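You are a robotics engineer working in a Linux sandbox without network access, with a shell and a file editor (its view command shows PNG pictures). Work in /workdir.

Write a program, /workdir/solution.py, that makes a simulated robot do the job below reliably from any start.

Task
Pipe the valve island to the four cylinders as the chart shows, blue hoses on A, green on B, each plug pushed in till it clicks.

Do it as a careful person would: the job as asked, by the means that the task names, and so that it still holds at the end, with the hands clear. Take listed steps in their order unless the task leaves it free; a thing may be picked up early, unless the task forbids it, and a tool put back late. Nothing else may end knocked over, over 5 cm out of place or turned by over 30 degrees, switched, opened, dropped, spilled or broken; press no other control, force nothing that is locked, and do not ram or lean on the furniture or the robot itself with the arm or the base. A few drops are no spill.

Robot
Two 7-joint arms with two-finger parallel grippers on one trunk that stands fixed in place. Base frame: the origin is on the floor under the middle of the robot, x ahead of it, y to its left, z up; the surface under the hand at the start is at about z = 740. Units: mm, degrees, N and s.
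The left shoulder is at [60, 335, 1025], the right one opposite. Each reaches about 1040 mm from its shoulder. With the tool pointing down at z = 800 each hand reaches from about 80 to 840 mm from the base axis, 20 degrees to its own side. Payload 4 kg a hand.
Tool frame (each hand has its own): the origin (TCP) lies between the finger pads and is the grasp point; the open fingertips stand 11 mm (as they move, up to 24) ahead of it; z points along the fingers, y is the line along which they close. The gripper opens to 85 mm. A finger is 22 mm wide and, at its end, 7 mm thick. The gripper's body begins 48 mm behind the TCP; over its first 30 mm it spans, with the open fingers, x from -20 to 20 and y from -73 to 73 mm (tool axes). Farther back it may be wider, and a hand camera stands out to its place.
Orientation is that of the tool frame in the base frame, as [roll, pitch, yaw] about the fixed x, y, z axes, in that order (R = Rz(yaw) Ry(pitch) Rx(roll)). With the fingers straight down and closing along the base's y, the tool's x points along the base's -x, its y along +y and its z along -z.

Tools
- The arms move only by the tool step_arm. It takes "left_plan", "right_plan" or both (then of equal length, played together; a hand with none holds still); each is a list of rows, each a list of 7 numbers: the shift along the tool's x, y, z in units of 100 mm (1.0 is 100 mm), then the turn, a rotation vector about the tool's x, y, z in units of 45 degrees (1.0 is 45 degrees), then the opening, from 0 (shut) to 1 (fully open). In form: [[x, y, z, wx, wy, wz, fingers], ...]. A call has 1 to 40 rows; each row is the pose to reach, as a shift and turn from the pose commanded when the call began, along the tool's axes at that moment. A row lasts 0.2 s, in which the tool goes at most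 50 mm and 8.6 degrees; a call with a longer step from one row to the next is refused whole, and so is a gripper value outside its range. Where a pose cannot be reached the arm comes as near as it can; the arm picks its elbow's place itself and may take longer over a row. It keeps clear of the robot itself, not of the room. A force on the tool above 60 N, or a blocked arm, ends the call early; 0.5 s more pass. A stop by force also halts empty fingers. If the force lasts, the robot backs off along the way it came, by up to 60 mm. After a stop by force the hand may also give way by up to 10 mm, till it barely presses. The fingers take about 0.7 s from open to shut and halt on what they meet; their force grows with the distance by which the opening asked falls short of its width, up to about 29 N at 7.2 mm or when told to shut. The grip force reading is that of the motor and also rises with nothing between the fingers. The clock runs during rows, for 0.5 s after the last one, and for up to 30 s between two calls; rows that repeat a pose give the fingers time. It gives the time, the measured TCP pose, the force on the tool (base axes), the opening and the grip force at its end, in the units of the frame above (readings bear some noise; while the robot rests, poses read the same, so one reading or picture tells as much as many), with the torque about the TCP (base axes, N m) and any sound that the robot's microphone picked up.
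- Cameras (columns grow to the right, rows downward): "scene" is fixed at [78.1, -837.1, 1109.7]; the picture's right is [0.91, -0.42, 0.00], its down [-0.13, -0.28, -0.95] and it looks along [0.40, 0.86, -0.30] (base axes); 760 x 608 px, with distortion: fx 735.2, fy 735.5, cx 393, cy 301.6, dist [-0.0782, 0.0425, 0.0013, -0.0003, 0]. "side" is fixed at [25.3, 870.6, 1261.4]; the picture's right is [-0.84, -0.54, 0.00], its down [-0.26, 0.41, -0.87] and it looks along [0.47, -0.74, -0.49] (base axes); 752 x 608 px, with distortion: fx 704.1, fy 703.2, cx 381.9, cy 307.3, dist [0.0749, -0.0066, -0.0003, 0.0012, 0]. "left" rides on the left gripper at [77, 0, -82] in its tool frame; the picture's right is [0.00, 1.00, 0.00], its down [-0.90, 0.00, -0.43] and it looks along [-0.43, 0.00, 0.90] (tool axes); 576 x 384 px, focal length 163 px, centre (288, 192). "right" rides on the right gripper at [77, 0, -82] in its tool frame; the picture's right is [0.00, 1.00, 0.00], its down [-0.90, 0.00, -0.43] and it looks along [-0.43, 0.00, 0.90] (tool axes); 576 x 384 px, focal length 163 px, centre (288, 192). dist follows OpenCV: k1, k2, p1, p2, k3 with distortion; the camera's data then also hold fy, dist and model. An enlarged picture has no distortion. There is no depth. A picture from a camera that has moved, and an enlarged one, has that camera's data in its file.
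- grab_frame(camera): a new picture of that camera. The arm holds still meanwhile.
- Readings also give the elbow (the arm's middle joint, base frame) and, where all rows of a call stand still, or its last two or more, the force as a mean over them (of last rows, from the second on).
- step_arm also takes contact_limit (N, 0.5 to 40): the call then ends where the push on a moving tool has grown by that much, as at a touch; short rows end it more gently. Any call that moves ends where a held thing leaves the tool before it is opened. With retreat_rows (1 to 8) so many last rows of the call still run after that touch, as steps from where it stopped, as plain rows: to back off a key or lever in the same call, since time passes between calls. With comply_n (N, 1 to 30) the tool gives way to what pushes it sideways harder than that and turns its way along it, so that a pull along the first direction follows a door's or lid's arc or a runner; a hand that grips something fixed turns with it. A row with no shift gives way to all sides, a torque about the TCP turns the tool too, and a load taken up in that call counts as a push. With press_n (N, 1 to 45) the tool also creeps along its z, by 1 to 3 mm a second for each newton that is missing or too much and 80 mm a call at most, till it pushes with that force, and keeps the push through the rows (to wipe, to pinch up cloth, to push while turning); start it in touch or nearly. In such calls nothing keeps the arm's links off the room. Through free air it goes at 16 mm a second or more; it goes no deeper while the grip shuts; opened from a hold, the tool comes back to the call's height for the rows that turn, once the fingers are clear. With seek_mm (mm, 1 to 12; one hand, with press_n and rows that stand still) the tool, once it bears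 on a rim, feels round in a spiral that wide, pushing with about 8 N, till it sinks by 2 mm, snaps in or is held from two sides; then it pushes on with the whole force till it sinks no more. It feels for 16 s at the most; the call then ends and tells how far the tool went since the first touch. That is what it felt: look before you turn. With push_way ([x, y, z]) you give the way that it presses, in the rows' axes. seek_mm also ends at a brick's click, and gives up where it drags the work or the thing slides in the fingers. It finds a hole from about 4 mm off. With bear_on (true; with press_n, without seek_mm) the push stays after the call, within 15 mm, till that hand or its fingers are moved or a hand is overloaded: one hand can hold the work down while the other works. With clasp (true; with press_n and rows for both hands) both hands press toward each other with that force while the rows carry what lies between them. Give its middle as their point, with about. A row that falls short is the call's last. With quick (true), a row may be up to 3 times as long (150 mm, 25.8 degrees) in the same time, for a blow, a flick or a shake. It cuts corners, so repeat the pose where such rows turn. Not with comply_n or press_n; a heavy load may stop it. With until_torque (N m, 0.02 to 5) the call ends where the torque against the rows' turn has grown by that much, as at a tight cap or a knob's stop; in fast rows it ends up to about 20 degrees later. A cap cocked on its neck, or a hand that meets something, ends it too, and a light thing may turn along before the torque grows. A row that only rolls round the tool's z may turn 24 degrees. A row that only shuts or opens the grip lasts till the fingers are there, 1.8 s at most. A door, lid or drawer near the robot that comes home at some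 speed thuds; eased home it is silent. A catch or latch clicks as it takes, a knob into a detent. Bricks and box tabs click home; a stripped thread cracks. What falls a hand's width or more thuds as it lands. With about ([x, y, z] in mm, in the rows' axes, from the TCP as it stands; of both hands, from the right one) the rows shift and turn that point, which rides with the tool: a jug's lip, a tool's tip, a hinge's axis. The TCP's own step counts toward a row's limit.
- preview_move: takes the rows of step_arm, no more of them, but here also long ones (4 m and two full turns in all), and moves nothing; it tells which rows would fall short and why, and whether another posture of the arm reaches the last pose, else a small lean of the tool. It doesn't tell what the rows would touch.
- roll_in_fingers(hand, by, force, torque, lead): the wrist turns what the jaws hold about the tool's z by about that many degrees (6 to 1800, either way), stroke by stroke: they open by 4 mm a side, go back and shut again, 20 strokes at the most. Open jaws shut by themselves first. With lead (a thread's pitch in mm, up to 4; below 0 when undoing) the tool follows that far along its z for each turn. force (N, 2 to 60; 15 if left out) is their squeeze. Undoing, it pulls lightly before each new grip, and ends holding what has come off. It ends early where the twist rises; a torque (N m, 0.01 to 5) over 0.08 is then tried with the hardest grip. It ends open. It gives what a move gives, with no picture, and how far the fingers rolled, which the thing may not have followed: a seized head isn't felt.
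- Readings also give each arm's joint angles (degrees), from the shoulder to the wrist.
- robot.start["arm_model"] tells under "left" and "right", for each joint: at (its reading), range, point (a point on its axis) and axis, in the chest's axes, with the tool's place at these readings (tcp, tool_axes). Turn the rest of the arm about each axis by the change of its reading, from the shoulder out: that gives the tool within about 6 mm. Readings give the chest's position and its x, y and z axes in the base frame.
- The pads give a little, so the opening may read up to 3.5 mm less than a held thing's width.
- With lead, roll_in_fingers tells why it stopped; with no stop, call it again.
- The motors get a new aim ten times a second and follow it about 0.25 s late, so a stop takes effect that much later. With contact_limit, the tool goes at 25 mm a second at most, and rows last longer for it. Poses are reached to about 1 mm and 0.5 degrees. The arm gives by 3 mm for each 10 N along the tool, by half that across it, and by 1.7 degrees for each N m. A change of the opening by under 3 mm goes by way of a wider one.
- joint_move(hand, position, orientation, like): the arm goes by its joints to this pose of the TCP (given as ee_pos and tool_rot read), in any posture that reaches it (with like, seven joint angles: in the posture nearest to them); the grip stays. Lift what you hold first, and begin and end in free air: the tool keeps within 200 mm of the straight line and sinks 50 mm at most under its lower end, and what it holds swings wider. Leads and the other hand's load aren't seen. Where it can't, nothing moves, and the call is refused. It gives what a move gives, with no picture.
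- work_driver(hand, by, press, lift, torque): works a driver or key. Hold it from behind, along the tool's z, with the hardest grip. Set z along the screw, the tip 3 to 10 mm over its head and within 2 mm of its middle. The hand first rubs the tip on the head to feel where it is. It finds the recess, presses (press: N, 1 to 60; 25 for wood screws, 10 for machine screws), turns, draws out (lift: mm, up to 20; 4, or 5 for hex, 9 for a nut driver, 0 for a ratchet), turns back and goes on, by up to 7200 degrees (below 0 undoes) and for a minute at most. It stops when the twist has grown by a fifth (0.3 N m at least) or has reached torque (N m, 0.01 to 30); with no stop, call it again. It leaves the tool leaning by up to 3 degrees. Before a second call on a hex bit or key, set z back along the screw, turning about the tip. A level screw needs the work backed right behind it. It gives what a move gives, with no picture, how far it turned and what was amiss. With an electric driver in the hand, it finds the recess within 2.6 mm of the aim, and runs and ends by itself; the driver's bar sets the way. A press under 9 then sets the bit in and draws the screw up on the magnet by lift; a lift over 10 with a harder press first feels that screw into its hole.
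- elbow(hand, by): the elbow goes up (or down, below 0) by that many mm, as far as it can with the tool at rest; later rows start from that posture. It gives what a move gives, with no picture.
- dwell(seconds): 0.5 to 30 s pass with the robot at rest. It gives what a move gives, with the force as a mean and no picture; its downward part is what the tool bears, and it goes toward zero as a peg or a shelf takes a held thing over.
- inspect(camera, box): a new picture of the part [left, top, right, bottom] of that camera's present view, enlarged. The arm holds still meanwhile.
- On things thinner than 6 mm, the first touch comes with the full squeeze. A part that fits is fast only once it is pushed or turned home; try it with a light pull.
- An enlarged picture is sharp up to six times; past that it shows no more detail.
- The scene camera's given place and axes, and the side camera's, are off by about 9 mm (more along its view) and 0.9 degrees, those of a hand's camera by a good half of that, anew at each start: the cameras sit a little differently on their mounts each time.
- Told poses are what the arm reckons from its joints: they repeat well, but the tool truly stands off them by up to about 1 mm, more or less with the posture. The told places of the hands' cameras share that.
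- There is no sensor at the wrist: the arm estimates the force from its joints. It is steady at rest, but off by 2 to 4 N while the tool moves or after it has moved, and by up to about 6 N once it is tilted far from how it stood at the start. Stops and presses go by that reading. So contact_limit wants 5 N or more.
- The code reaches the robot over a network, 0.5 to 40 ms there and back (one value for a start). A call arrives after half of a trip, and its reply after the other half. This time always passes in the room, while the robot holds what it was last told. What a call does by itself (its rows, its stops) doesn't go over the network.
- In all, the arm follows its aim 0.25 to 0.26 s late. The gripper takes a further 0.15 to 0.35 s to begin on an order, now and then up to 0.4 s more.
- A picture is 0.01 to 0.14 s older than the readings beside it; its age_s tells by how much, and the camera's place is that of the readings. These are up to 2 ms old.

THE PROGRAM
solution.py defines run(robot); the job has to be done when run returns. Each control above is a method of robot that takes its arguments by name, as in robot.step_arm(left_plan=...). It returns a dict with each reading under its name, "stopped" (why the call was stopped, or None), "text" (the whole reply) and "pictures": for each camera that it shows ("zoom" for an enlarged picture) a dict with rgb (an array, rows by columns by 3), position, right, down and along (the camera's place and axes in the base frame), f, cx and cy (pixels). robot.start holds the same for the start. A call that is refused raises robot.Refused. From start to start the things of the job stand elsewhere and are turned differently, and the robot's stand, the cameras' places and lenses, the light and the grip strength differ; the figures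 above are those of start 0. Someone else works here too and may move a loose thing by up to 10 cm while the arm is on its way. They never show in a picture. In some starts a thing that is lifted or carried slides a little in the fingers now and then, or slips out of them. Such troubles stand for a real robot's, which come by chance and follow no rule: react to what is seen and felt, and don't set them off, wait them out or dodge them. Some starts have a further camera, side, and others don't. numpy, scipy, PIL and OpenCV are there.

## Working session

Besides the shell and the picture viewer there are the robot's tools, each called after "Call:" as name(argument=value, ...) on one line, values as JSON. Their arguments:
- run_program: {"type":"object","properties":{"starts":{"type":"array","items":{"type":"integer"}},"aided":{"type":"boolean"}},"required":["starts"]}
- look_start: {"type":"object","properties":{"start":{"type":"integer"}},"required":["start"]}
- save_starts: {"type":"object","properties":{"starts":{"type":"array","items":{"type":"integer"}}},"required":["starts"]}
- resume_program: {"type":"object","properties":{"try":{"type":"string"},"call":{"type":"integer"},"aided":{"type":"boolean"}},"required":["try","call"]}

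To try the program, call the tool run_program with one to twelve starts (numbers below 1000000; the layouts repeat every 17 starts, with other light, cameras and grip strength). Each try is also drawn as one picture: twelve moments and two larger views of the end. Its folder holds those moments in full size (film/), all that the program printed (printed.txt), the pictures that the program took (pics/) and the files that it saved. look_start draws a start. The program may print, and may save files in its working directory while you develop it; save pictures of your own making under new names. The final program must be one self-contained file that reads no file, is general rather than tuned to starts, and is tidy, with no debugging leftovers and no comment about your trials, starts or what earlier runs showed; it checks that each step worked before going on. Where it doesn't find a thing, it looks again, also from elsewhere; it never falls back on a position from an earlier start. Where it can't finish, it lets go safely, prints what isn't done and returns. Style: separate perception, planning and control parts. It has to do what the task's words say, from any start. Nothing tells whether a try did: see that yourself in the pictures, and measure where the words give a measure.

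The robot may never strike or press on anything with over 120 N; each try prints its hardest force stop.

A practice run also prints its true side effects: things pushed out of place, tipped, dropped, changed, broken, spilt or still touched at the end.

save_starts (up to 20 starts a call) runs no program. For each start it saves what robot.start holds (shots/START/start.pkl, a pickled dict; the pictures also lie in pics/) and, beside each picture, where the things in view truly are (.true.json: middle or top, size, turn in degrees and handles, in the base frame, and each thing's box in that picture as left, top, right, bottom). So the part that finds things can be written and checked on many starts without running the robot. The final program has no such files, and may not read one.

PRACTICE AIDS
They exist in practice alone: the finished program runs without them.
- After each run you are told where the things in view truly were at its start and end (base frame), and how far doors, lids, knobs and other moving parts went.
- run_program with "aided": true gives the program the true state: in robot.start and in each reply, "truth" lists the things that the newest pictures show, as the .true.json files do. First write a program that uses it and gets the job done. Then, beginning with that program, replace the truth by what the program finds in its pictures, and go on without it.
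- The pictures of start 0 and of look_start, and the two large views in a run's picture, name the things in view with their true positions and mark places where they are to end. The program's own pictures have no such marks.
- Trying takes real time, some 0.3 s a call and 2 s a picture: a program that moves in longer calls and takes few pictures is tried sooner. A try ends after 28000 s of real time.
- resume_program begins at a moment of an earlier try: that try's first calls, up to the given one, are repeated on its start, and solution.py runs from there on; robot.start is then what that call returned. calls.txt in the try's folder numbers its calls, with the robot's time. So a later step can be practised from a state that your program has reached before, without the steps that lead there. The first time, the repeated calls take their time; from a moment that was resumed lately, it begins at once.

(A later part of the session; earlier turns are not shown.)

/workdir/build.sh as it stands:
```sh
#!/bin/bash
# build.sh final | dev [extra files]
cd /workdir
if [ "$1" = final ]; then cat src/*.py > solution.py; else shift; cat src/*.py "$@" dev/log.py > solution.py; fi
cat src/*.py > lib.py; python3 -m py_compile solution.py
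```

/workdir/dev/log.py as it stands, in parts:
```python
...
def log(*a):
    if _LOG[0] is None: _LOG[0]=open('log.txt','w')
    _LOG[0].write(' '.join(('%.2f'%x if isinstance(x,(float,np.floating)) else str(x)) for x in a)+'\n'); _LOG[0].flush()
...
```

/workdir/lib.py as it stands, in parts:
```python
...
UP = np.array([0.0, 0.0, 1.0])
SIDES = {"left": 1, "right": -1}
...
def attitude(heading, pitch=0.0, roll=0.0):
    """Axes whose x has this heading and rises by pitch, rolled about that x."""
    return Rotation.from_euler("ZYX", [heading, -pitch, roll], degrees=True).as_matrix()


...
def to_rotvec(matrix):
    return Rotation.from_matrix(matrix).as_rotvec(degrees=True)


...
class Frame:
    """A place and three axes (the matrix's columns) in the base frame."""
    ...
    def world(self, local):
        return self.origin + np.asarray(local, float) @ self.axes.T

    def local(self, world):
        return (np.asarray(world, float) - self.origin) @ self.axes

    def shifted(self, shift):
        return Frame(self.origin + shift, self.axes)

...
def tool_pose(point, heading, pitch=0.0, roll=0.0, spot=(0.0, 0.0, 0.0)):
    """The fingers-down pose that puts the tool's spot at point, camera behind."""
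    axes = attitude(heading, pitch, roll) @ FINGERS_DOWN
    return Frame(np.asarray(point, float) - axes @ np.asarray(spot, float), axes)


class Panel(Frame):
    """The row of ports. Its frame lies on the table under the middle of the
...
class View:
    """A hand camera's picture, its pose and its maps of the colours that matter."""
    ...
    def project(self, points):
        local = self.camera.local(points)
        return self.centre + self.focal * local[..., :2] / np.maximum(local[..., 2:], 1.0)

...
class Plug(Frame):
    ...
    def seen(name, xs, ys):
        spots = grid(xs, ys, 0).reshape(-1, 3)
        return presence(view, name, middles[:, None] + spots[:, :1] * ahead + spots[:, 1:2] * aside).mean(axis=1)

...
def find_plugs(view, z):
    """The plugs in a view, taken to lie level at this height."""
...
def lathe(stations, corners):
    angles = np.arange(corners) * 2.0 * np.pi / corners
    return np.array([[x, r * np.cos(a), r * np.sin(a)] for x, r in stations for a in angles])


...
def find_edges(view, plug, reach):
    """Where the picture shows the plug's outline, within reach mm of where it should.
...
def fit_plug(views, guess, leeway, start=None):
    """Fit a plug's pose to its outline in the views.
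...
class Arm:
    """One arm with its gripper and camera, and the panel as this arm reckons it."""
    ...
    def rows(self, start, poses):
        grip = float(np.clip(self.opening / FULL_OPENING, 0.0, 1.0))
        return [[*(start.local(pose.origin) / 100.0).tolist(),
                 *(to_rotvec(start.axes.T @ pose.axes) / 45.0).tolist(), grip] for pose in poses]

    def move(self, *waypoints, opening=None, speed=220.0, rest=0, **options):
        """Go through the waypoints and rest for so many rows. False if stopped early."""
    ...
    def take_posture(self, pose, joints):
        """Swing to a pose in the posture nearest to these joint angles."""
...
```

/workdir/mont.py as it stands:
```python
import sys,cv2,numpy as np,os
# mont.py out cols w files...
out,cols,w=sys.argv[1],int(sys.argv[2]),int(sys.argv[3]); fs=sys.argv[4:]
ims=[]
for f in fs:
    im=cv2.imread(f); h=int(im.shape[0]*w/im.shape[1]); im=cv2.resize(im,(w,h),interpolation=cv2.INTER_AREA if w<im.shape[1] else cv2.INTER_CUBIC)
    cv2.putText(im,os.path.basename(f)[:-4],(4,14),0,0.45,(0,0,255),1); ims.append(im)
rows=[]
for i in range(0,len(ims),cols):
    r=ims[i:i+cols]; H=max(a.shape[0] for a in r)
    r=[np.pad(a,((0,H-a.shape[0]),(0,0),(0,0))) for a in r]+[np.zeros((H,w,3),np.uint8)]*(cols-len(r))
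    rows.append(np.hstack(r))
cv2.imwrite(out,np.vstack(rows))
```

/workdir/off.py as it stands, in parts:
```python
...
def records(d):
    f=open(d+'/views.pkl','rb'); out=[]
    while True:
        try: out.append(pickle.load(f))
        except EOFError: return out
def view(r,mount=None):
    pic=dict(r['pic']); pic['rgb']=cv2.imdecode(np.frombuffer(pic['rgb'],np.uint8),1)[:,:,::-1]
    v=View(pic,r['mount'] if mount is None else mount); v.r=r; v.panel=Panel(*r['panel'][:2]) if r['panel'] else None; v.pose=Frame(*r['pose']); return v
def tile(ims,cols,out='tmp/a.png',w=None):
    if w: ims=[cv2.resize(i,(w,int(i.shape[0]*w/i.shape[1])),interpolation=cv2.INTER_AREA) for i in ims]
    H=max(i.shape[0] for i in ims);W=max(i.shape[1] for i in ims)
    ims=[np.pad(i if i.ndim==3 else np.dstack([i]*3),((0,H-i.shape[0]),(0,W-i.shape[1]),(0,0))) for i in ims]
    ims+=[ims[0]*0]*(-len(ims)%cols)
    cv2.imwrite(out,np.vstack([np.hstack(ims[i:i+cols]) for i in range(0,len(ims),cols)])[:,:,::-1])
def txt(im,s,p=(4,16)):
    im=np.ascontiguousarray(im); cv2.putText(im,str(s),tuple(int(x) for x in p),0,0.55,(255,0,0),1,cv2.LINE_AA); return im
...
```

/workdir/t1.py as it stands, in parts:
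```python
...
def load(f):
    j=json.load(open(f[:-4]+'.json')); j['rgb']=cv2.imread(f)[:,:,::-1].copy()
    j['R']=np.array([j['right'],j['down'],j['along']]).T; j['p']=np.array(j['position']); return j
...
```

```bash
cd /workdir && ls shots/2 shots/2/pics runs/003_start0/pics | head -80; python3 -c "
import json
d=json.load(open([f for f in __import__('glob').glob('shots/2/pics/*scene.true.json')][0]))
print(json.dumps(d)[:2500])"; nproc
```

```text
runs/003_start0/pics:
000_left.json
000_left.png
000_right.json
000_right.png
000_scene.json
000_scene.png
000_side.json
000_side.png
004_zoom.json
004_zoom.png
005_zoom.json
005_zoom.png
007_zoom.json
007_zoom.png
010_zoom.json
010_zoom.png
014_zoom.json
014_zoom.png
017_zoom.json
017_zoom.png
021_zoom.json
021_zoom.png
024_zoom.json
024_zoom.png
028_zoom.json
028_zoom.png
031_zoom.json
031_zoom.png
035_zoom.json
035_zoom.png
037_zoom.json
037_zoom.png
041_zoom.json
041_zoom.png
043_zoom.json
043_zoom.png
046_zoom.json
046_zoom.png
048_zoom.json
048_zoom.png
050_zoom.json
050_zoom.png
053_zoom.json
053_zoom.png
055_zoom.json
055_zoom.png
059_zoom.json
059_zoom.png
063_zoom.json
063_zoom.png

shots/2:
pics
start.pkl

shots/2/pics:
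000_left.json
000_left.png
000_left.true.json
000_right.json
000_right.png
000_right.true.json
000_scene.json
000_scene.png
000_scene.true.json
000_side.json
000_side.png
000_side.true.json
{"time_s": 0.0, "things": [{"name": "blue air hose", "centre": [450.0, 245.0, 743.0], "corners": [[422.0, 409.0, 747.0], [454.0, 79.0, 747.0], [454.0, 79.0, 747.0], [422.0, 409.0, 747.0]], "top_z": 747.0, "box": [413, 318, 433, 497]}, {"name": "blue hose plug", "centre": [420.0, 429.0, 747.0], "size": [15.0, 13.0, 45.0], "yaw": 6.0, "tilt": 90, "foot_top_z": [740.0, 753.0], "box": [421, 497, 431, 528]}, {"name": "blue hose plug", "centre": [456.0, 58.0, 747.0], "size": [15.0, 13.0, 45.0], "yaw": 6.0, "tilt": 90, "foot_top_z": [740.0, 753.0], "box": [427, 298, 436, 319]}, {"name": "green air hose", "centre": [408.0, 125.0, 743.0], "corners": [[396.0, 291.0, 747.0], [395.0, -41.0, 747.0], [395.0, -41.0, 747.0], [396.0, 291.0, 747.0]], "top_z": 747.0, "box": [444, 271, 469, 429]}, {"name": "green hose plug", "centre": [396.0, 311.0, 747.0], "size": [15.0, 13.0, 45.0], "yaw": 0.0, "tilt": 90, "foot_top_z": [740.0, 753.0], "box": [444, 428, 455, 455]}, {"name": "green hose plug", "centre": [395.0, -62.0, 747.0], "size": [15.0, 13.0, 45.0], "yaw": 0.0, "tilt": 90, "foot_top_z": [740.0, 753.0], "box": [465, 253, 473, 273]}, {"name": "blue air hose", "centre": [616.0, 267.0, 743.0], "corners": [[596.0, 433.0, 747.0], [623.0, 99.0, 747.0], [623.0, 99.0, 747.0], [596.0, 433.0, 747.0]], "top_z": 747.0, "box": [313, 315, 343, 495]}, {"name": "blue hose plug", "centre": [596.0, 453.0, 747.0], "size": [15.0, 13.0, 45.0], "yaw": 0.0, "tilt": 90, "foot_top_z": [740.0, 753.0], "box": [306, 494, 319, 525]}, {"name": "blue hose plug", "centre": [626.0, 79.0, 747.0], "size": [15.0, 13.0, 45.0], "yaw": 7.0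, "tilt": 90, "foot_top_z": [740.0, 753.0], "box": [337, 296, 347, 316]}, {"name": "green air hose", "centre": [603.0, 229.0, 745.0], "corners": [[569.0, 66.0, 747.0], [569.0, 66.0, 747.0], [657.0, 388.0, 747.0], [657.0, 388.0, 747.0]], "top_z": 748.0, "box": [284, 304, 374, 462]}, {"name": "green hose plug", "centre": [669.0, 405.0, 747.0], "size": [15.0, 13.0, 45.0], "yaw": -34.0, "tilt": 89, "foot_top_z": [740.0, 753.0], "box": [264, 459, 287, 483]}, {"name": "green hose plug", "centre": [571.0, 45.0, 747.0], "size": [15.0, 13.0, 45.0], "yaw": 6.0, "tilt": 90, "foot_top_z": [740.0, 753.0], "box": [369, 284, 378, 305]}, {"name": "blue air hose", "centre": [426.0, -137.0, 745.0], "corners": [[389.0, 26.0, 749.0], [444.0, -303.0, 747.0], [444.0, -303.0, 747.0], [389.0, 26.0, 749.0]], "top_z": 750.0, "box": [461, 267, 469, 297]}, {"name": "blue hose plug", "centre": [385.0, 46
2
```

View /workdir/start0/pics/000_scene.png

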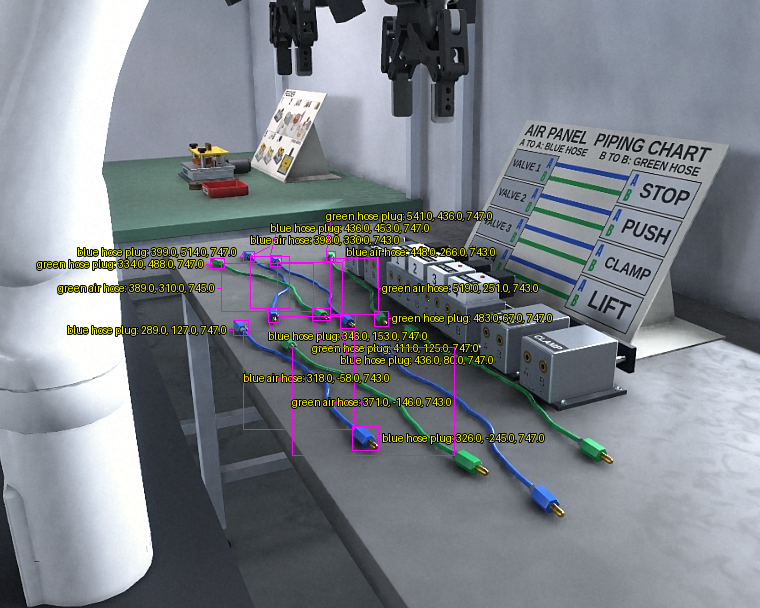

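```bash
cd /workdir && cat > t5.py <<'E'
from off import *
ims=[]
for s in (2,3,6,9,10,16):
    R=records('runs/007_start%d'%s)
    for k in (-15,-5):
        v=view(R[k]); ims.append(txt(v.rgb.copy(),s))
tile(ims,4,w=480)
E
python3 t5.py
```

```text
(no output)
```

View /workdir/tmp/a.png

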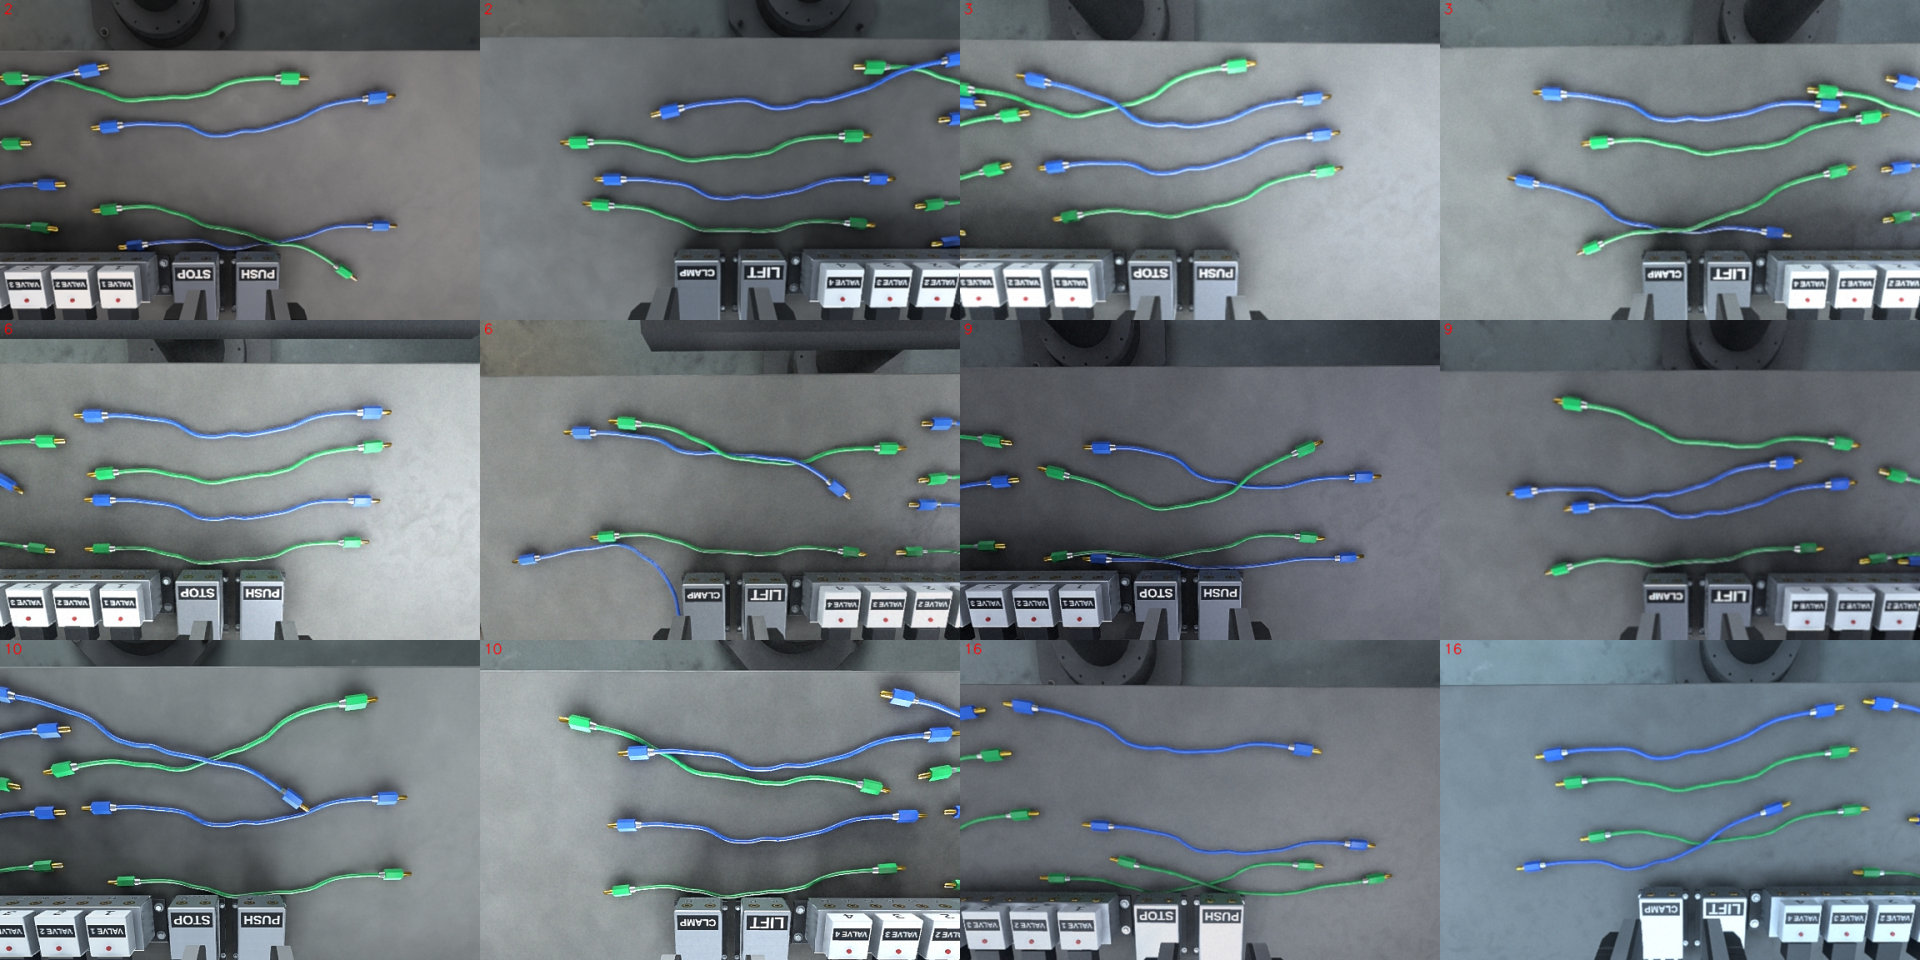

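```bash
cd /workdir && ls runs/004_start0 runs/004_start0/pics runs/004_start0/film | grep -v json | tr '\n' ' '; python3 mont.py tmp/a.png 4 400 runs/004_start0/pics/0*zoom.png runs/003_start0/pics/04[1368]_zoom.png runs/003_start0/pics/05[03]_zoom.png
```

```text
runs/004_start0: calls.txt film film.png pics printed.txt solution.py  runs/004_start0/film: 00_0s.png 01_6s.png 02_17s.png 03_23s.png 04_28s.png 05_40s.png 06_46s.png 07_57s.png 08_63s.png 09_68s.png 10_80s.png 11_83s.png  runs/004_start0/pics: 000_left.png 000_right.png 000_scene.png 000_side.png 004_zoom.png 007_zoom.png 009_zoom.png 014_zoom.png 015_zoom.png 033_zoom.png 042_zoom.png 043_right.png 047_zoom.png 050_zoom.png 052_zoom.png 057_zoom.png 075_zoom.png 084_zoom.png 085_left.png 087_side.png 
```

View /workdir/tmp/a.png

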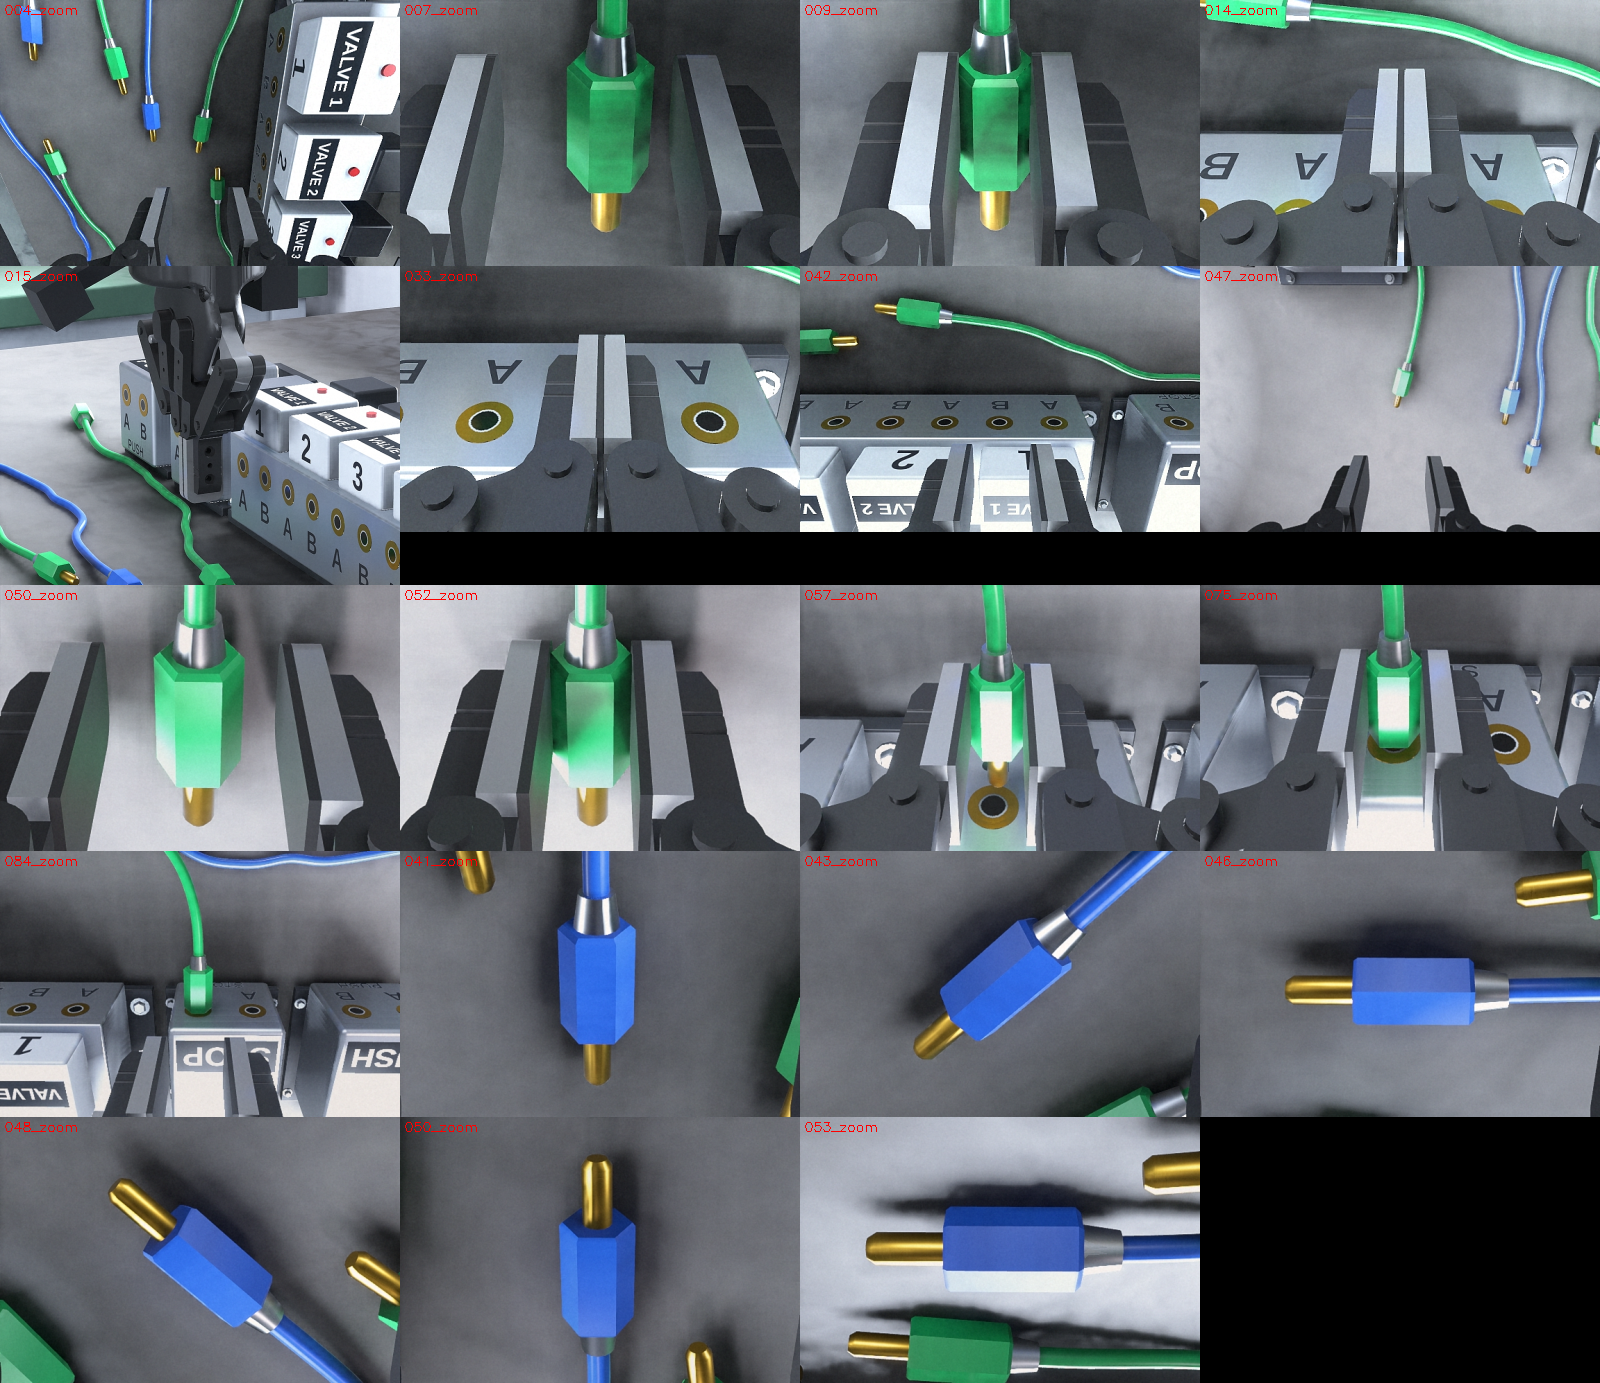

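```bash
cd /workdir && cat runs/003_start0/pics/041_zoom.json | head -c 700; cat > t5.py <<'E'
from off import *
import json
mount=np.array([0,0,0,3,-1,6.5])
def load(f):
    j=json.load(open(f+'.json')); j=j.get('camera',j) if isinstance(j.get('camera'),dict) else j; j['rgb']=cv2.imread(f+'.png')[:,:,::-1]; return View(j,mount)
V=[load('runs/003_start0/pics/%03d_zoom'%n) for n in (41,43,46,48,50,53)]
def setshape(d):
    L,R,ch,chr_,T,sr,tc,tr=d
    lib.BODY_SHAPE=lathe([(-L,chr_),(-L+ch,R),(L,R)],6)
    lib.STEM_SHAPE=lathe([(L,sr),(T-tc,sr),(T,tr)],16)
d=np.array([12,7.5,1,6.5,26,3,1.5,2.])
setshape(d)
P=[]
for v in V:
    ps=find_plugs(v,746.5); p=[p for p in ps if p.colour=='blue'][0]
    f,q=fit_plug([v],p,np.array([4,4,.01,.01,.01,8])); P.append(f); print(f.origin,f.heading,q)
for it in range(4):
    E=[find_edges(v,p,0.8) for v,p in zip(V,P)]
    def res(x):
        setshape(x[:8]); out=[]
        for k,(v,p,e) in enumerate(zip(V,P,E)):
            y=x[8+3*k:11+3*k]; q=Frame(p.origin+[y[0],y[1],0],attitude(p.heading+y[2]))
            sc=v.focal/v.camera.local(p.origin)[2]
            H=[cv2.convexHull((v.project(q.world(s))*10).astype(np.float32)) for s in (lib.BODY_SHAPE,lib.STEM_SHAPE)]
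            for pt,px in zip(e[0],e[1]):
                h=H[int(np.hypot(pt[1],pt[2])<4 and pt[0]>0)]
                out.append(cv2.pointPolygonTest(h,(px*10).tolist(),True)/10/sc)
        return np.array(out)
    r=least_squares(lambda x:res(x-10),np.r_[d,np.zeros(18)]+10,diff_step=1e-3,loss='soft_l1',f_scale=.15)
    x=r.x-10; d=x[:8]; setshape(d); print(np.round(d,2).tolist(),np.abs(r.fun).mean())
    P=[fit_plug([v],p,np.array([4,4,.01,.01,.01,8]))[0] for v,p in zip(V,P)]
for v,p in zip(V,P):
    f,q=fit_plug([v],p,np.array([4,4,4,8,8,8.])); print(p.local(f.origin),to_rotvec(p.axes.T@f.axes),q)
E
python3 t5.py; python3 mont.py tmp/a.png 2 800 runs/004_start0/pics/087_side.png runs/004_start0/pics/085_left.png
```

```text
{"position": [435.3, 157.6, 871.0], "right": [1.0, -0.0014, -0.0009], "down": [-0.0008, -0.9032, 0.4292], "along": [-0.0014, -0.4292, -0.9032], "f": 978.6, "cx": 294.0, "cy": 84.0, "age_s": 0.041}[436.6  84.4 746.5] -90.0381428755299 1.0
[435.8  85.5 746.5] -89.92751919525553 1.0
[434.8  85.7 746.5] -90.57950692983735 0.8302214502822405
[433.4  85.2 746.5] -90.11947079774673 0.9680851063829787
[433.   83.7 746.5] -90.05679703434603 1.0
[433.6  85.9 746.5] -89.76334128709645 0.7293792517006803
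[11.88, 7.77, 0.99, 6.71, 25.91, 2.89, 1.44, 2.11] 0.09233358733538305
[11.87, 7.77, 0.98, 6.71, 25.9, 2.89, 1.49, 2.12] 0.09417506771672791
[11.87, 7.77, 0.99, 6.71, 25.92, 2.89, 1.49, 2.1] 0.09384815636701783
[11.87, 7.77, 0.99, 6.71, 25.91, 2.89, 1.49, 2.1] 0.09353784048806861
[ 0.2 -0.  -0.4] [ 0.1 -0.6 -0. ] 1.0
[ 0.1  0.  -0.1] [1.4 0.3 0.1] 1.0
[-0.1 -0.5  1.2] [3.8 2.2 0.7] 0.9468085106382979
[ 0.2 -0.2  0.4] [-0.5 -0.7 -0.3] 1.0
[-0.1  0.  -0.1] [-0.7  0.7 -0. ] 1.0
[ 0.1 -0.2 -0.2] [13.5  1.4  2.3] 0.7395833333333334
```

View /workdir/tmp/a.png

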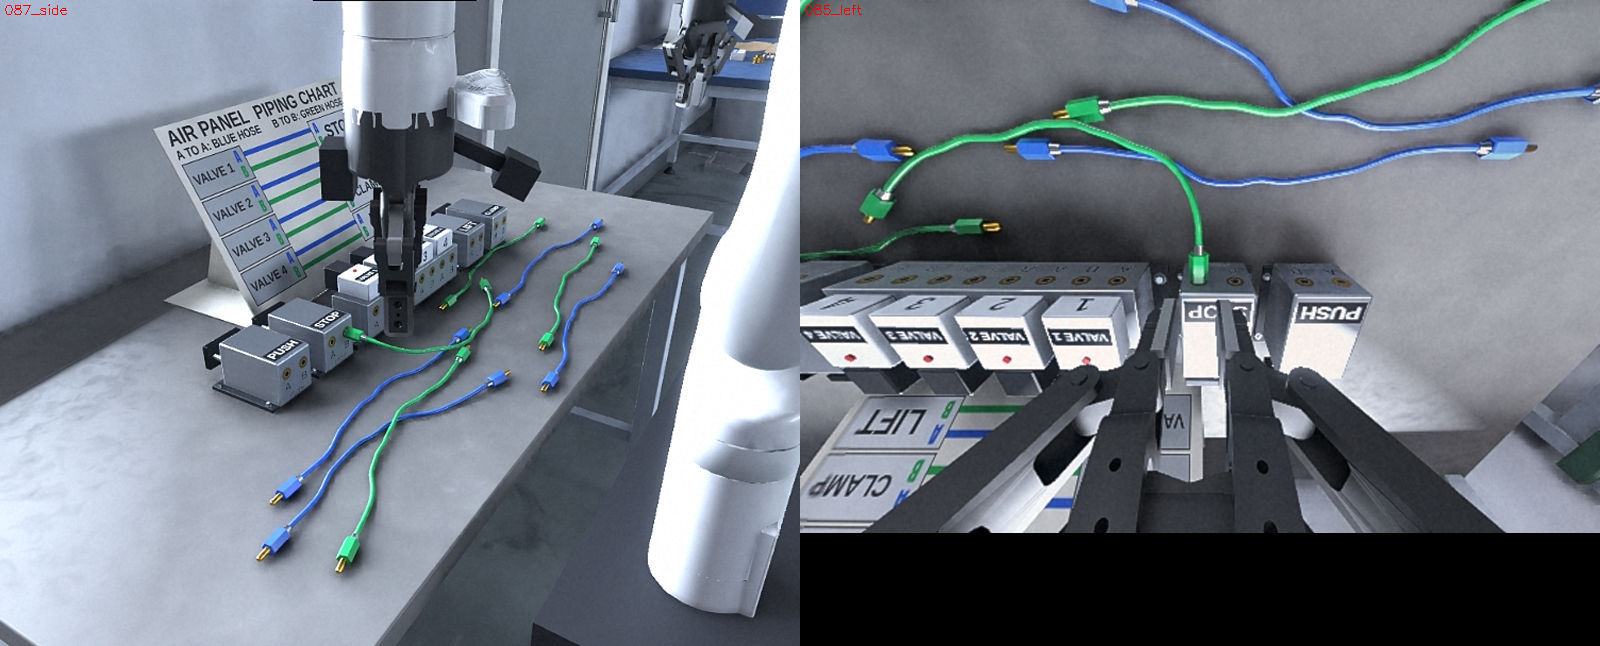

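```bash
cd /workdir && sed -i 's/^BODY_SHAPE = .*/BODY_SHAPE = lathe([(-BODY_HALF, 6.7), (1.0 - BODY_HALF, 7.75), (BODY_HALF, 7.75)], 6)/; s/^STEM_SHAPE = .*/STEM_SHAPE = lathe([(BODY_HALF, STEM_RADIUS), (TIP - 1.5, STEM_RADIUS), (TIP, 2.1)], 16)/' src/d_hose.py && sed -i 's/^STEM_RADIUS = .*/STEM_RADIUS = 2.95/' src/a_head.py && grep -v look runs/007_start2/log.txt | grep '#' | cut -c1-150 | sed 's/F \[[^]]*\]//' | awk 'NR%1==0' | head -30; python3 -c "
import pickle
d=pickle.load(open('shots/0/start.pkl','rb'));m=d['arm_model']['left']
print(m)"; tail -42 runs/004_start0/printed.txt | cut -c1-135 | sed 's/ j .*//' | awk 'NR%2==0'
```

```text
  #3 joint l t12/6 [ 380.2  400.4 1119.7] [180   0 180]  g 85.10 j [ -74   33 -105   90 -148  -98  -28]  
  #4 joint r t30/13 [ 380.4 -399.7 1120.2] [-180    0 -180]  g 85.10 j [ -74   33 -105   90 -148  -98  -28]  
  #5 step_ l t34/15 [ 401.1   -1.  1031. ] [ 180   32 -180]  g 85.10 j [  18   23  -60  102 -124  -68  -98]  
  #7 step_ l t36/17 [ 627.3  -13.4 1010.3] [-180   40 -179]  g 85.10 j [  16   41  -49   83 -105  -62  -87]  
  #9 step_ l t38/19 [554.7 106.1 871. ] [ 180   30 -180]  g 85.10 j [   2   40  -47  110  -99  -45 -101]  
  #11 step_ l t40/20 [594.5  46.3 834.5] [ 180    0 -180]  g 85.10 j [   4   64  -60   65 -126  -77  -59]  
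  #13 step_ l t42/22 [574.7  55.9 834.9] [-180   10 -134]  g 85.10 j [  10   56  -47   75 -128  -69 -111]  
  #15 step_ l t45/25 [573.2 280.2 835.4] [-180   10  135]  g 85.10 j [ -36   62  -73   96 -117  -62   -7]  
  #17 step_ l t47/27 [624.2 218.8 900.2] [ 180   10 -180]  g 85.10 j [ -19   52  -63   82 -124  -68  -51]  
  #19 step_ l t50/29 [ 567.4  241.  1127.2] [ 180  -10 -180]  g 24.30 j [  -4   44  -46   35 -152 -118  -24]  
  #21 step_ l t53/32 [635.9   2.  864.5] [180   0  97]  g 24.30 j [  14   67  -55   44 -131  -85   34]  
  #23 step_ l t55/34 [626.   79.7 863.1] [-180    0   97]  g 24.30 j [   3   62  -57   59 -131  -80   33]  
  #25 step_ l t56/35 [465.1 -19.4 865.6] [180   0  96]  g 24.30 j [  12   54  -58   81 -133  -70    9]  
  #27 step_ l t58/37 [456.5  58.  861.6] [180   0  96]  g 24.30 j [   1   50  -60   94 -133  -64   11]  
  #29 step_ l t60/39 [ 382.4  400.2 1121. ] [-180    0  180]  g 24.30 j [ -68    7  -62   89 -174  -88    6]  
  #30 step_ r t63/40 [ 554.9 -130.6  870. ] [ 180   30 -180]  g 85.10 j [  -4   41  -52  113  -95  -46 -100]  
  #32 step_ r t65/42 [579.2 -73.7 835.1] [180   0 180]  g 85.10 j [  -1   63  -63   73 -125  -75  -61]  
  #34 step_ r t67/43 [573.9 -84.  835.2] [-180   10  135]  g 85.10 j [   6   56  -50   79 -125  -69 -112]  
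  #36 step_ r t70/46 [ 575.4 -299.7  835.3] [-180   10 -135]  g 85.10 j [ -39   64  -77   96 -114  -66   -6]  
  #38 step_ r t73/48 [ 624.9 -240.4  900.7] [-180   10  179]  g 85.10 j [ -22   54  -67   82 -122  -70  -51]  
  #40 step_ r t75/50 [ 565.2 -258.7 1125.8] [180 -10 180]  g 24.30 j [  -9   45  -57   38 -146 -117  -26]  
  #42 step_ r t79/52 [610.2 121.1 884.1] [180  -1 -91]  g 24.30 j [  38   77  -58    4 -122 -102   48]  
  #44 step_ r t80/54 [625.8  78.7 862.4] [-180    0  -83]  g 24.30 j [  26   73  -61   28 -123  -92   47]  
  #46 step_ r t82/56 [446.8 135.  865.6] [180   0 -84]  g 24.30 j [  27   63  -63   63 -127  -81   16]  
  #48 step_ r t83/57 [456.4  58.1 862.3] [180   0 -84]  g 24.00 j [  15   59  -64   77 -127  -76   16]  
{'at': [1.69, 9.52, -21.37, 87.43, 3.49, 83.73, 156.76], 'range': [[-175.0, 175.0], [-126.0, 126.0], [-175.0, 175.0], [2.0, 145.0], [-175.0, 175.0], [-117.0, 117.0], [-175.0, 175.0]], 'point': [[60.0, 330.0, -128.4], [60.2, 335.4, 0.0], [95.1, 340.7, 207.5], [127.4, 333.8, 415.4], [315.4, 246.4, 392.9], [412.1, 204.8, 381.3], [412.0, 204.7, 213.8]], 'axis': [[0.0, 0.0, -1.0], [0.0294, 0.9996, 0.0], [0.1653, -0.0049, 0.9862], [0.3867, 0.9202, -0.0603], [0.9138, -0.3912, -0.1096], [0.3936, 0.9193, 0.0002], [-0.0002, 0.0003, -1.0]], 'slides': [False, False, False, False, False, False, False], 'tcp': [412.0, 204.8, 71.8], 'tool_axes': [[-1.0, -0.0012, 0.0002], [-0.0012, 1.0, 0.0003], [-0.0002, 0.0003, -1.0]]}
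r t29.6(1.1s) [517.3 116.2 803.5] e [-1.2 -0.2 -0.7] [-0.   0.  -0.2] F [-1.1, -0.8, 0.6] g 0.0 23.0
r t31.9(0.8s) [521.  116.8 803.6] e [-0.5  0.4 -0.6] [-0.   0.  -0.2] F [0.4, -1.0, 1.6] g 0.0 22.5
r t33.0(0.7s) [522.2 116.1 803.5] e [-0.8 -0.3 -0.7] [-0.  -0.1 -0.2] F [1.1, -0.4, 1.5] g 0.0 23.0
r t35.2(1.1s) [517.6 116.1 803.6] e [-0.4 -0.3 -0.6] [-0.  -0.1 -0.2] F [1.1, -0.6, 0.1] g 0.0 22.9
r t38.1(0.7s) [519.3 116.5 803.6] e [-0.7  0.1 -0.6] [-0.   0.  -0.2] F [-0.6, -2.3, -0.2] g 20.1 0.1
r t43.3(1.9s) [ 299.9 -399.7 1001.6] e [-0.1  0.3  1.6] [ 0.21 -0.24 -0.1 ] F [-1.0, -1.3, 0.2] g 20.1 0.0
{'name': 'green hose plug', 'centre': [541.0, 436.0, 747.0], 'size': [15.0, 13.0, 45.0], 'yaw': -14.0, 'tilt': 90, 'foot_top_z': [740.0
l t48.1(0.7s) [540.1 429.8 766.1] e [0.67 0.11 1.1 ] [-0.   -0.41 -0.1 ] F [-1.5, 1.6, 1.1] g 30.3 0.0
l t51.5(1.8s) [540.3 430.  826.5] e [0.87 0.31 1.5 ] [ 0.17 -0.15 -0.1 ] F [0.4, 0.4, -0.4] g 15.3 28.8
l t55.9(2.2s) [497.7 214.8 803.9] e [ 0.7  0.3 -0.3] [ 0.1 -0.3  0.2] F [-0.6, 0.6, 0.4] g 15.3 28.8
l t58.2(1.6s) [504.4 214.5 804.4] e [0.9 0.  0.2] [ 0.1 -0.3  0.2] F [-0.1, 0.7, -0.5] g 15.3 29.3
l t60.4(1.0s) [507.2 214.2 804.7] e [ 0.7 -0.3  0.5] [ 0.1 -0.3  0.1] F [-1.5, -1.5, -0.2] g 15.3 28.4
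l t62.7(1.0s) [510.  213.5 805.1] e [ 0.5 -1.   0.9] [ 0.  -0.4  0.1] F [-2.1, -1.1, 0.3] g 15.3 28.6
l t65.0(1.0s) [512.6 213.8 805.4] e [ 0.1 -0.7  1.2] [-0.1 -0.2 -0.1] F [-2.6, -1.0, 0.7] g 15.3 28.4
l t67.2(0.9s) [514.1 213.9 805.6] e [-1.4 -0.6  1.4] [-0.  -0.1 -0.2] F [-5.2, -1.6, 1.2] g 15.3 28.7
l t69.4(1.5s) [515.5 214.  805.4] e [-3.  -0.5  1.2] [ 0.   0.1 -0.2] F [-9.5, -1.4, 3.7] g 15.3 28.7
l t71.7(1.0s) [516.1 213.9 805.7] e [-5.4 -0.6  1.5] [ 0.   0.3 -0.3] F [-11.6, -1.2, 4.7] g 15.3 29.1
l t72.8(1.5s) [518.9 213.8 805.6] e [-4.1 -0.7  1.4] [ 0.   0.2 -0.2] F [-9.1, 0.2, 3.4] g 15.3 29.0
l t75.1(1.7s) [518.7 213.8 805.3] e [ 0.7 -0.7  1.1] [-0.1 -0.3 -0.1] F [-2.8, 0.3, 1.0] g 15.3 28.8
l t78.4(1.7s) [518.8 213.8 805.4] e [-1.2 -0.7  1.2] [-0.1  0.  -0.2] F [0.1, 2.1, -0.6] g 19.5 0.0
l t82.8(1.6s) [ 300.   449.9 1000.3] e [ 0.  -0.1  0.3] [-0.11 -0.41 -0.2 ] F [1.7, 0.0, 0.2] g 19.5 0.0
```

```bash
cd /workdir && grep -rh -i "preview\|fall short\|falls short" runs/*/printed.txt runs/*/log.txt 2>/dev/null | head -5; for s in 1 3 5 7 8 10 11 12 16; do grep -v look runs/007_start$s/log.txt | grep '#' | sed 's/F \[[^]]*\]//; s/g [0-9.]*//; s/t[0-9]*\/[0-9]*//' | python3 -c "
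import sys,re
for l in sys.stdin:
    m=re.findall(r'\[([^]]*)\]',l)
    if len(m)<3: continue
    p=[float(x) for x in m[0].split()]
    if p[0]<340 and p[2]<950: print($s,l.strip()[:120])"; done | head -24; grep -h panel runs/007_start*/log.txt
```

```text
3 #25 step_ l  [ 329.7 -137.9  866. ] [-180    0   86]   j [  27   64  -76   80 -118  -82   -8]
3 #27 step_ l  [335.  -62.2 862.2] [-180    0   86]   j [  16   62  -79   94 -118  -78  -10]
3 #46 step_ r  [339.6  13.8 865.8] [-180    0  -94]   j [  10   55  -74  101 -124  -71  -14]
3 #48 step_ r  [334.9 -62.  862.5] [180   0 -94]   j [  -2   52  -78  112 -124  -67  -13]
panel [582.6  39.1 740. ] 1.53
panel [585.5  42.  740.1] 0.07
panel [680.7  39.6 740. ] -0.43
panel [686.4  40.8 739.9] 0.04
    log('panel',panel.origin,panel.heading)
panel [648.3  39.8 740. ] -0.62
    a.move(tool_pose(panel.world([x,s*y,z]),panel.heading+s*hd,pt),rest=1); add(a.look(panel.world([0,s*ty,46]),2.2),14)
    panel,a.mount,miss=adjust(panel,a.mount,sight,740.); a.panel=panel
    return np.r_[misses(x) / 0.7, (x[2] - table_z) / 0.5, (x[4:8] - panel.cylinders) / 20.0,
panel [588.1  46.  740. ] 0.02
panel [586.2  40.  739.8] 0.07
panel [636.5 -14.1 740. ] 0.45
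panel [634.9 -10.5 739.8] 0.10
panel [534.2 -12.  740. ] -0.59
panel [535.6  -8.7 739.9] -0.01
panel [690.9 -47.9 740. ] 0.00
panel [686.7 -60.5 740. ] 0.92
panel [ 486.  -108.3  740. ] -0.33
panel [ 486.4 -110.4  739.7] 0.11
panel [676.1  39.1 740. ] 0.55
panel [686.   39.4 740. ] 0.14
panel [537.6  39.6 740. ] 0.91
panel [535.4  37.5 739.7] 0.13
panel [582.2  87.3 740. ] 0.13
panel [583.4  87.9 740. ] -0.04
```

```bash
cd /workdir && cat > dev/reach.py <<'E'
def run(robot):
    arms=[Arm(robot,n) for n in SIDES]
    park=lambda a:tool_pose([380,a.side*400,1120],0)
    for a in arms: a.take_posture(park(a),a.POSTURE)
    a=arms[0]; cam=a.lens.camera.origin; seen=set()
    for X,Y in ((485,-110),(485,110),(685,-110),(685,110)):
        panel=Panel(np.array([X,Y,740.]),np.eye(3))
        a.move(tool_pose(panel.world([-130,220,480]),0,-8,spot=cam),opening=24,rest=1)
        for hd,ys in ((-90,(-150,0,200)),(0,(0,300)),(90,(150,300,500)),(125,(150,300,500)),(160,(150,300,500))):
            out=[]
            for d in (40,150,270):
                for y in ys:
                    g=tool_pose(panel.world([-d,y,25]),hd)
                    P=[tool_pose(panel.world([-d,y,206]),hd,spot=cam),g.shifted(97*UP),g]
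                    r=robot.preview_move(left_plan=a.rows(a.pose,P))
                    key=''.join(c for c in r['text'] if c.isalpha())[:60]
                    if key not in seen: seen.add(key); log('TXT',{k:v for k,v in r.items()})
                    out.append(len(r['text']))
            log('MAP',X,Y,hd,out)
E
./build.sh dev dev/reach.py
```

```text
(no output)
```

Call:
run_program(starts=[2])

```text
start 2: the program ran to its end; ended at 46 s after 176 calls; force stops 0; side effects: none; picture: runs/008_start2/film.png
truly, at the start (base frame, mm): blue air hose middle [450.0, 245.0, 743.0]; blue hose plug middle [420.0, 429.0, 747.0], turned 6.0 degrees; blue hose plug middle [456.0, 58.0, 747.0], turned 6.0 degrees; green air hose middle [408.0, 125.0, 743.0]; green hose plug middle [396.0, 311.0, 747.0], turned 0.0 degrees; green hose plug middle [395.0, -62.0, 747.0], turned 0.0 degrees; blue air hose middle [616.0, 267.0, 743.0]; blue hose plug middle [596.0, 453.0, 747.0], turned 0.0 degrees; blue hose plug middle [626.0, 79.0, 747.0], turned 7.0 degrees; green air hose middle [603.0, 229.0, 745.0]; green hose plug middle [669.0, 405.0, 747.0], turned -34.0 degrees; green hose plug middle [571.0, 45.0, 747.0], turned 6.0 degrees; blue air hose middle [426.0, -137.0, 745.0]; blue hose plug middle [385.0, 46.0, 747.0], turned 11.0 degrees; blue hose plug middle [448.0, -323.0, 747.0], turned 12.0 degrees; green air hose middle [495.0, -259.0, 743.0]
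truly, at the end (base frame, mm): blue air hose middle [450.0, 245.0, 743.0]; blue hose plug middle [420.0, 429.0, 747.0], turned 6.0 degrees; blue hose plug middle [456.0, 58.0, 747.0], turned 6.0 degrees; green air hose middle [408.0, 125.0, 743.0]; green hose plug middle [396.0, 311.0, 747.0], turned 0.0 degrees; green hose plug middle [395.0, -62.0, 747.0], turned 0.0 degrees; blue air hose middle [616.0, 267.0, 743.0]; blue hose plug middle [596.0, 453.0, 747.0], turned 0.0 degrees; blue hose plug middle [626.0, 79.0, 747.0], turned 7.0 degrees; green air hose middle [603.0, 229.0, 745.0]; green hose plug middle [669.0, 405.0, 747.0], turned -34.0 degrees; green hose plug middle [571.0, 45.0, 747.0], turned 6.0 degrees; blue air hose middle [426.0, -137.0, 745.0]; blue hose plug middle [385.0, 46.0, 747.0], turned 11.0 degrees; blue hose plug middle [448.0, -323.0, 747.0], turned 12.0 degrees; green air hose middle [495.0, -259.0, 743.0]
```

```bash
cd /workdir && d=$(ls -d runs/* | tail -1); grep "TXT\|MAP\|step" $d/log.txt | cut -c1-700
```

```text
  #5 step_ l t33/14 [ 420.6  110.8 1130.2] [-180   -8  180] F [-1.9  0.3  0.1] g 24.30 j [  -7   36  -75   65 -152 -106  -58]  
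TXT {'stopped': None, 'text': 'left hand would fall short: row 1, 2 (row 1: joint 4 at its end (1 is at the shoulder); short by 90.0 mm and 15.0 degrees; another posture of the arm reaches the last pose)', 'left hand would fall short': 'row 1, 2 (row 1: joint 4 at its end (1 is at the shoulder); short by 90.0 mm and 15.0 degrees; another posture of the arm reaches the last pose)', 'pictures': {}}
TXT {'stopped': None, 'text': 'every row is in reach', 'every row is in reach': '', 'pictures': {}}
TXT {'stopped': None, 'text': 'left hand would fall short: row 1, 2 (row 1: the arm would meet the other arm; short by 55.0 mm and 9.0 degrees; another posture of the arm reaches the last pose)', 'left hand would fall short': 'row 1, 2 (row 1: the arm would meet the other arm; short by 55.0 mm and 9.0 degrees; another posture of the arm reaches the last pose)', 'pictures': {}}
MAP 485 -110 -90 [172, 21, 21, 162, 21, 21, 21, 21, 21]
MAP 485 -110 0 [21, 21, 21, 21, 21, 246]
MAP 485 -110 90 [21, 21, 21, 21, 21, 21, 21, 249, 251]
MAP 485 -110 125 [21, 21, 21, 21, 21, 21, 178, 257, 253]
MAP 485 -110 160 [178, 178, 21, 178, 178, 21, 179, 257, 254]
  #48 step_ l t36/21 [ 419.2  331.5 1128.5] [-180   -8  180] F [-1.5  0.7  0.8] g 24.30 j [ -47   33  -86   76 -151 -106  -33]  
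MAP 485 110 -90 [21, 21, 21, 21, 21, 21, 21, 21, 249]
MAP 485 110 0 [21, 21, 21, 21, 21, 250]
MAP 485 110 90 [21, 21, 21, 21, 21, 21, 252, 251, 21]
MAP 485 110 125 [21, 21, 21, 21, 21, 21, 253, 250, 21]
MAP 485 110 160 [21, 21, 21, 176, 21, 21, 254, 254, 21]
  #91 step_ l t41/29 [ 579.8  156.8 1129.5] [-180   -8 -180] F [-0.2  1.   2.2] g 24.30 j [  15   44  -10   26 -176 -118  -20]  
MAP 685 -110 -90 [260, 173, 21, 257, 21, 21, 172, 21, 21]
MAP 685 -110 0 [175, 21, 21, 21, 21, 21]
MAP 685 -110 90 [21, 21, 21, 21, 21, 21, 21, 21, 21]
MAP 685 -110 125 [21, 21, 21, 21, 21, 21, 21, 21, 21]
MAP 685 -110 160 [178, 21, 21, 178, 176, 21, 178, 178, 21]
  #134 step_ l t44/36 [ 600.1  249.7 1128.9] [-180   -8 -180] F [-0.7  1.2  0.3] g 24.30 j [   6   44   -8   26 -176 -118  -10]  
MAP 685 110 -90 [168, 21, 21, 21, 21, 21, 21, 21, 21]
MAP 685 110 0 [21, 21, 21, 21, 21, 21]
MAP 685 110 90 [21, 21, 21, 21, 21, 21, 21, 21, 21]
MAP 685 110 125 [21, 21, 21, 21, 21, 21, 21, 21, 21]
MAP 685 110 160 [21, 21, 21, 21, 21, 21, 21, 21, 21]
```

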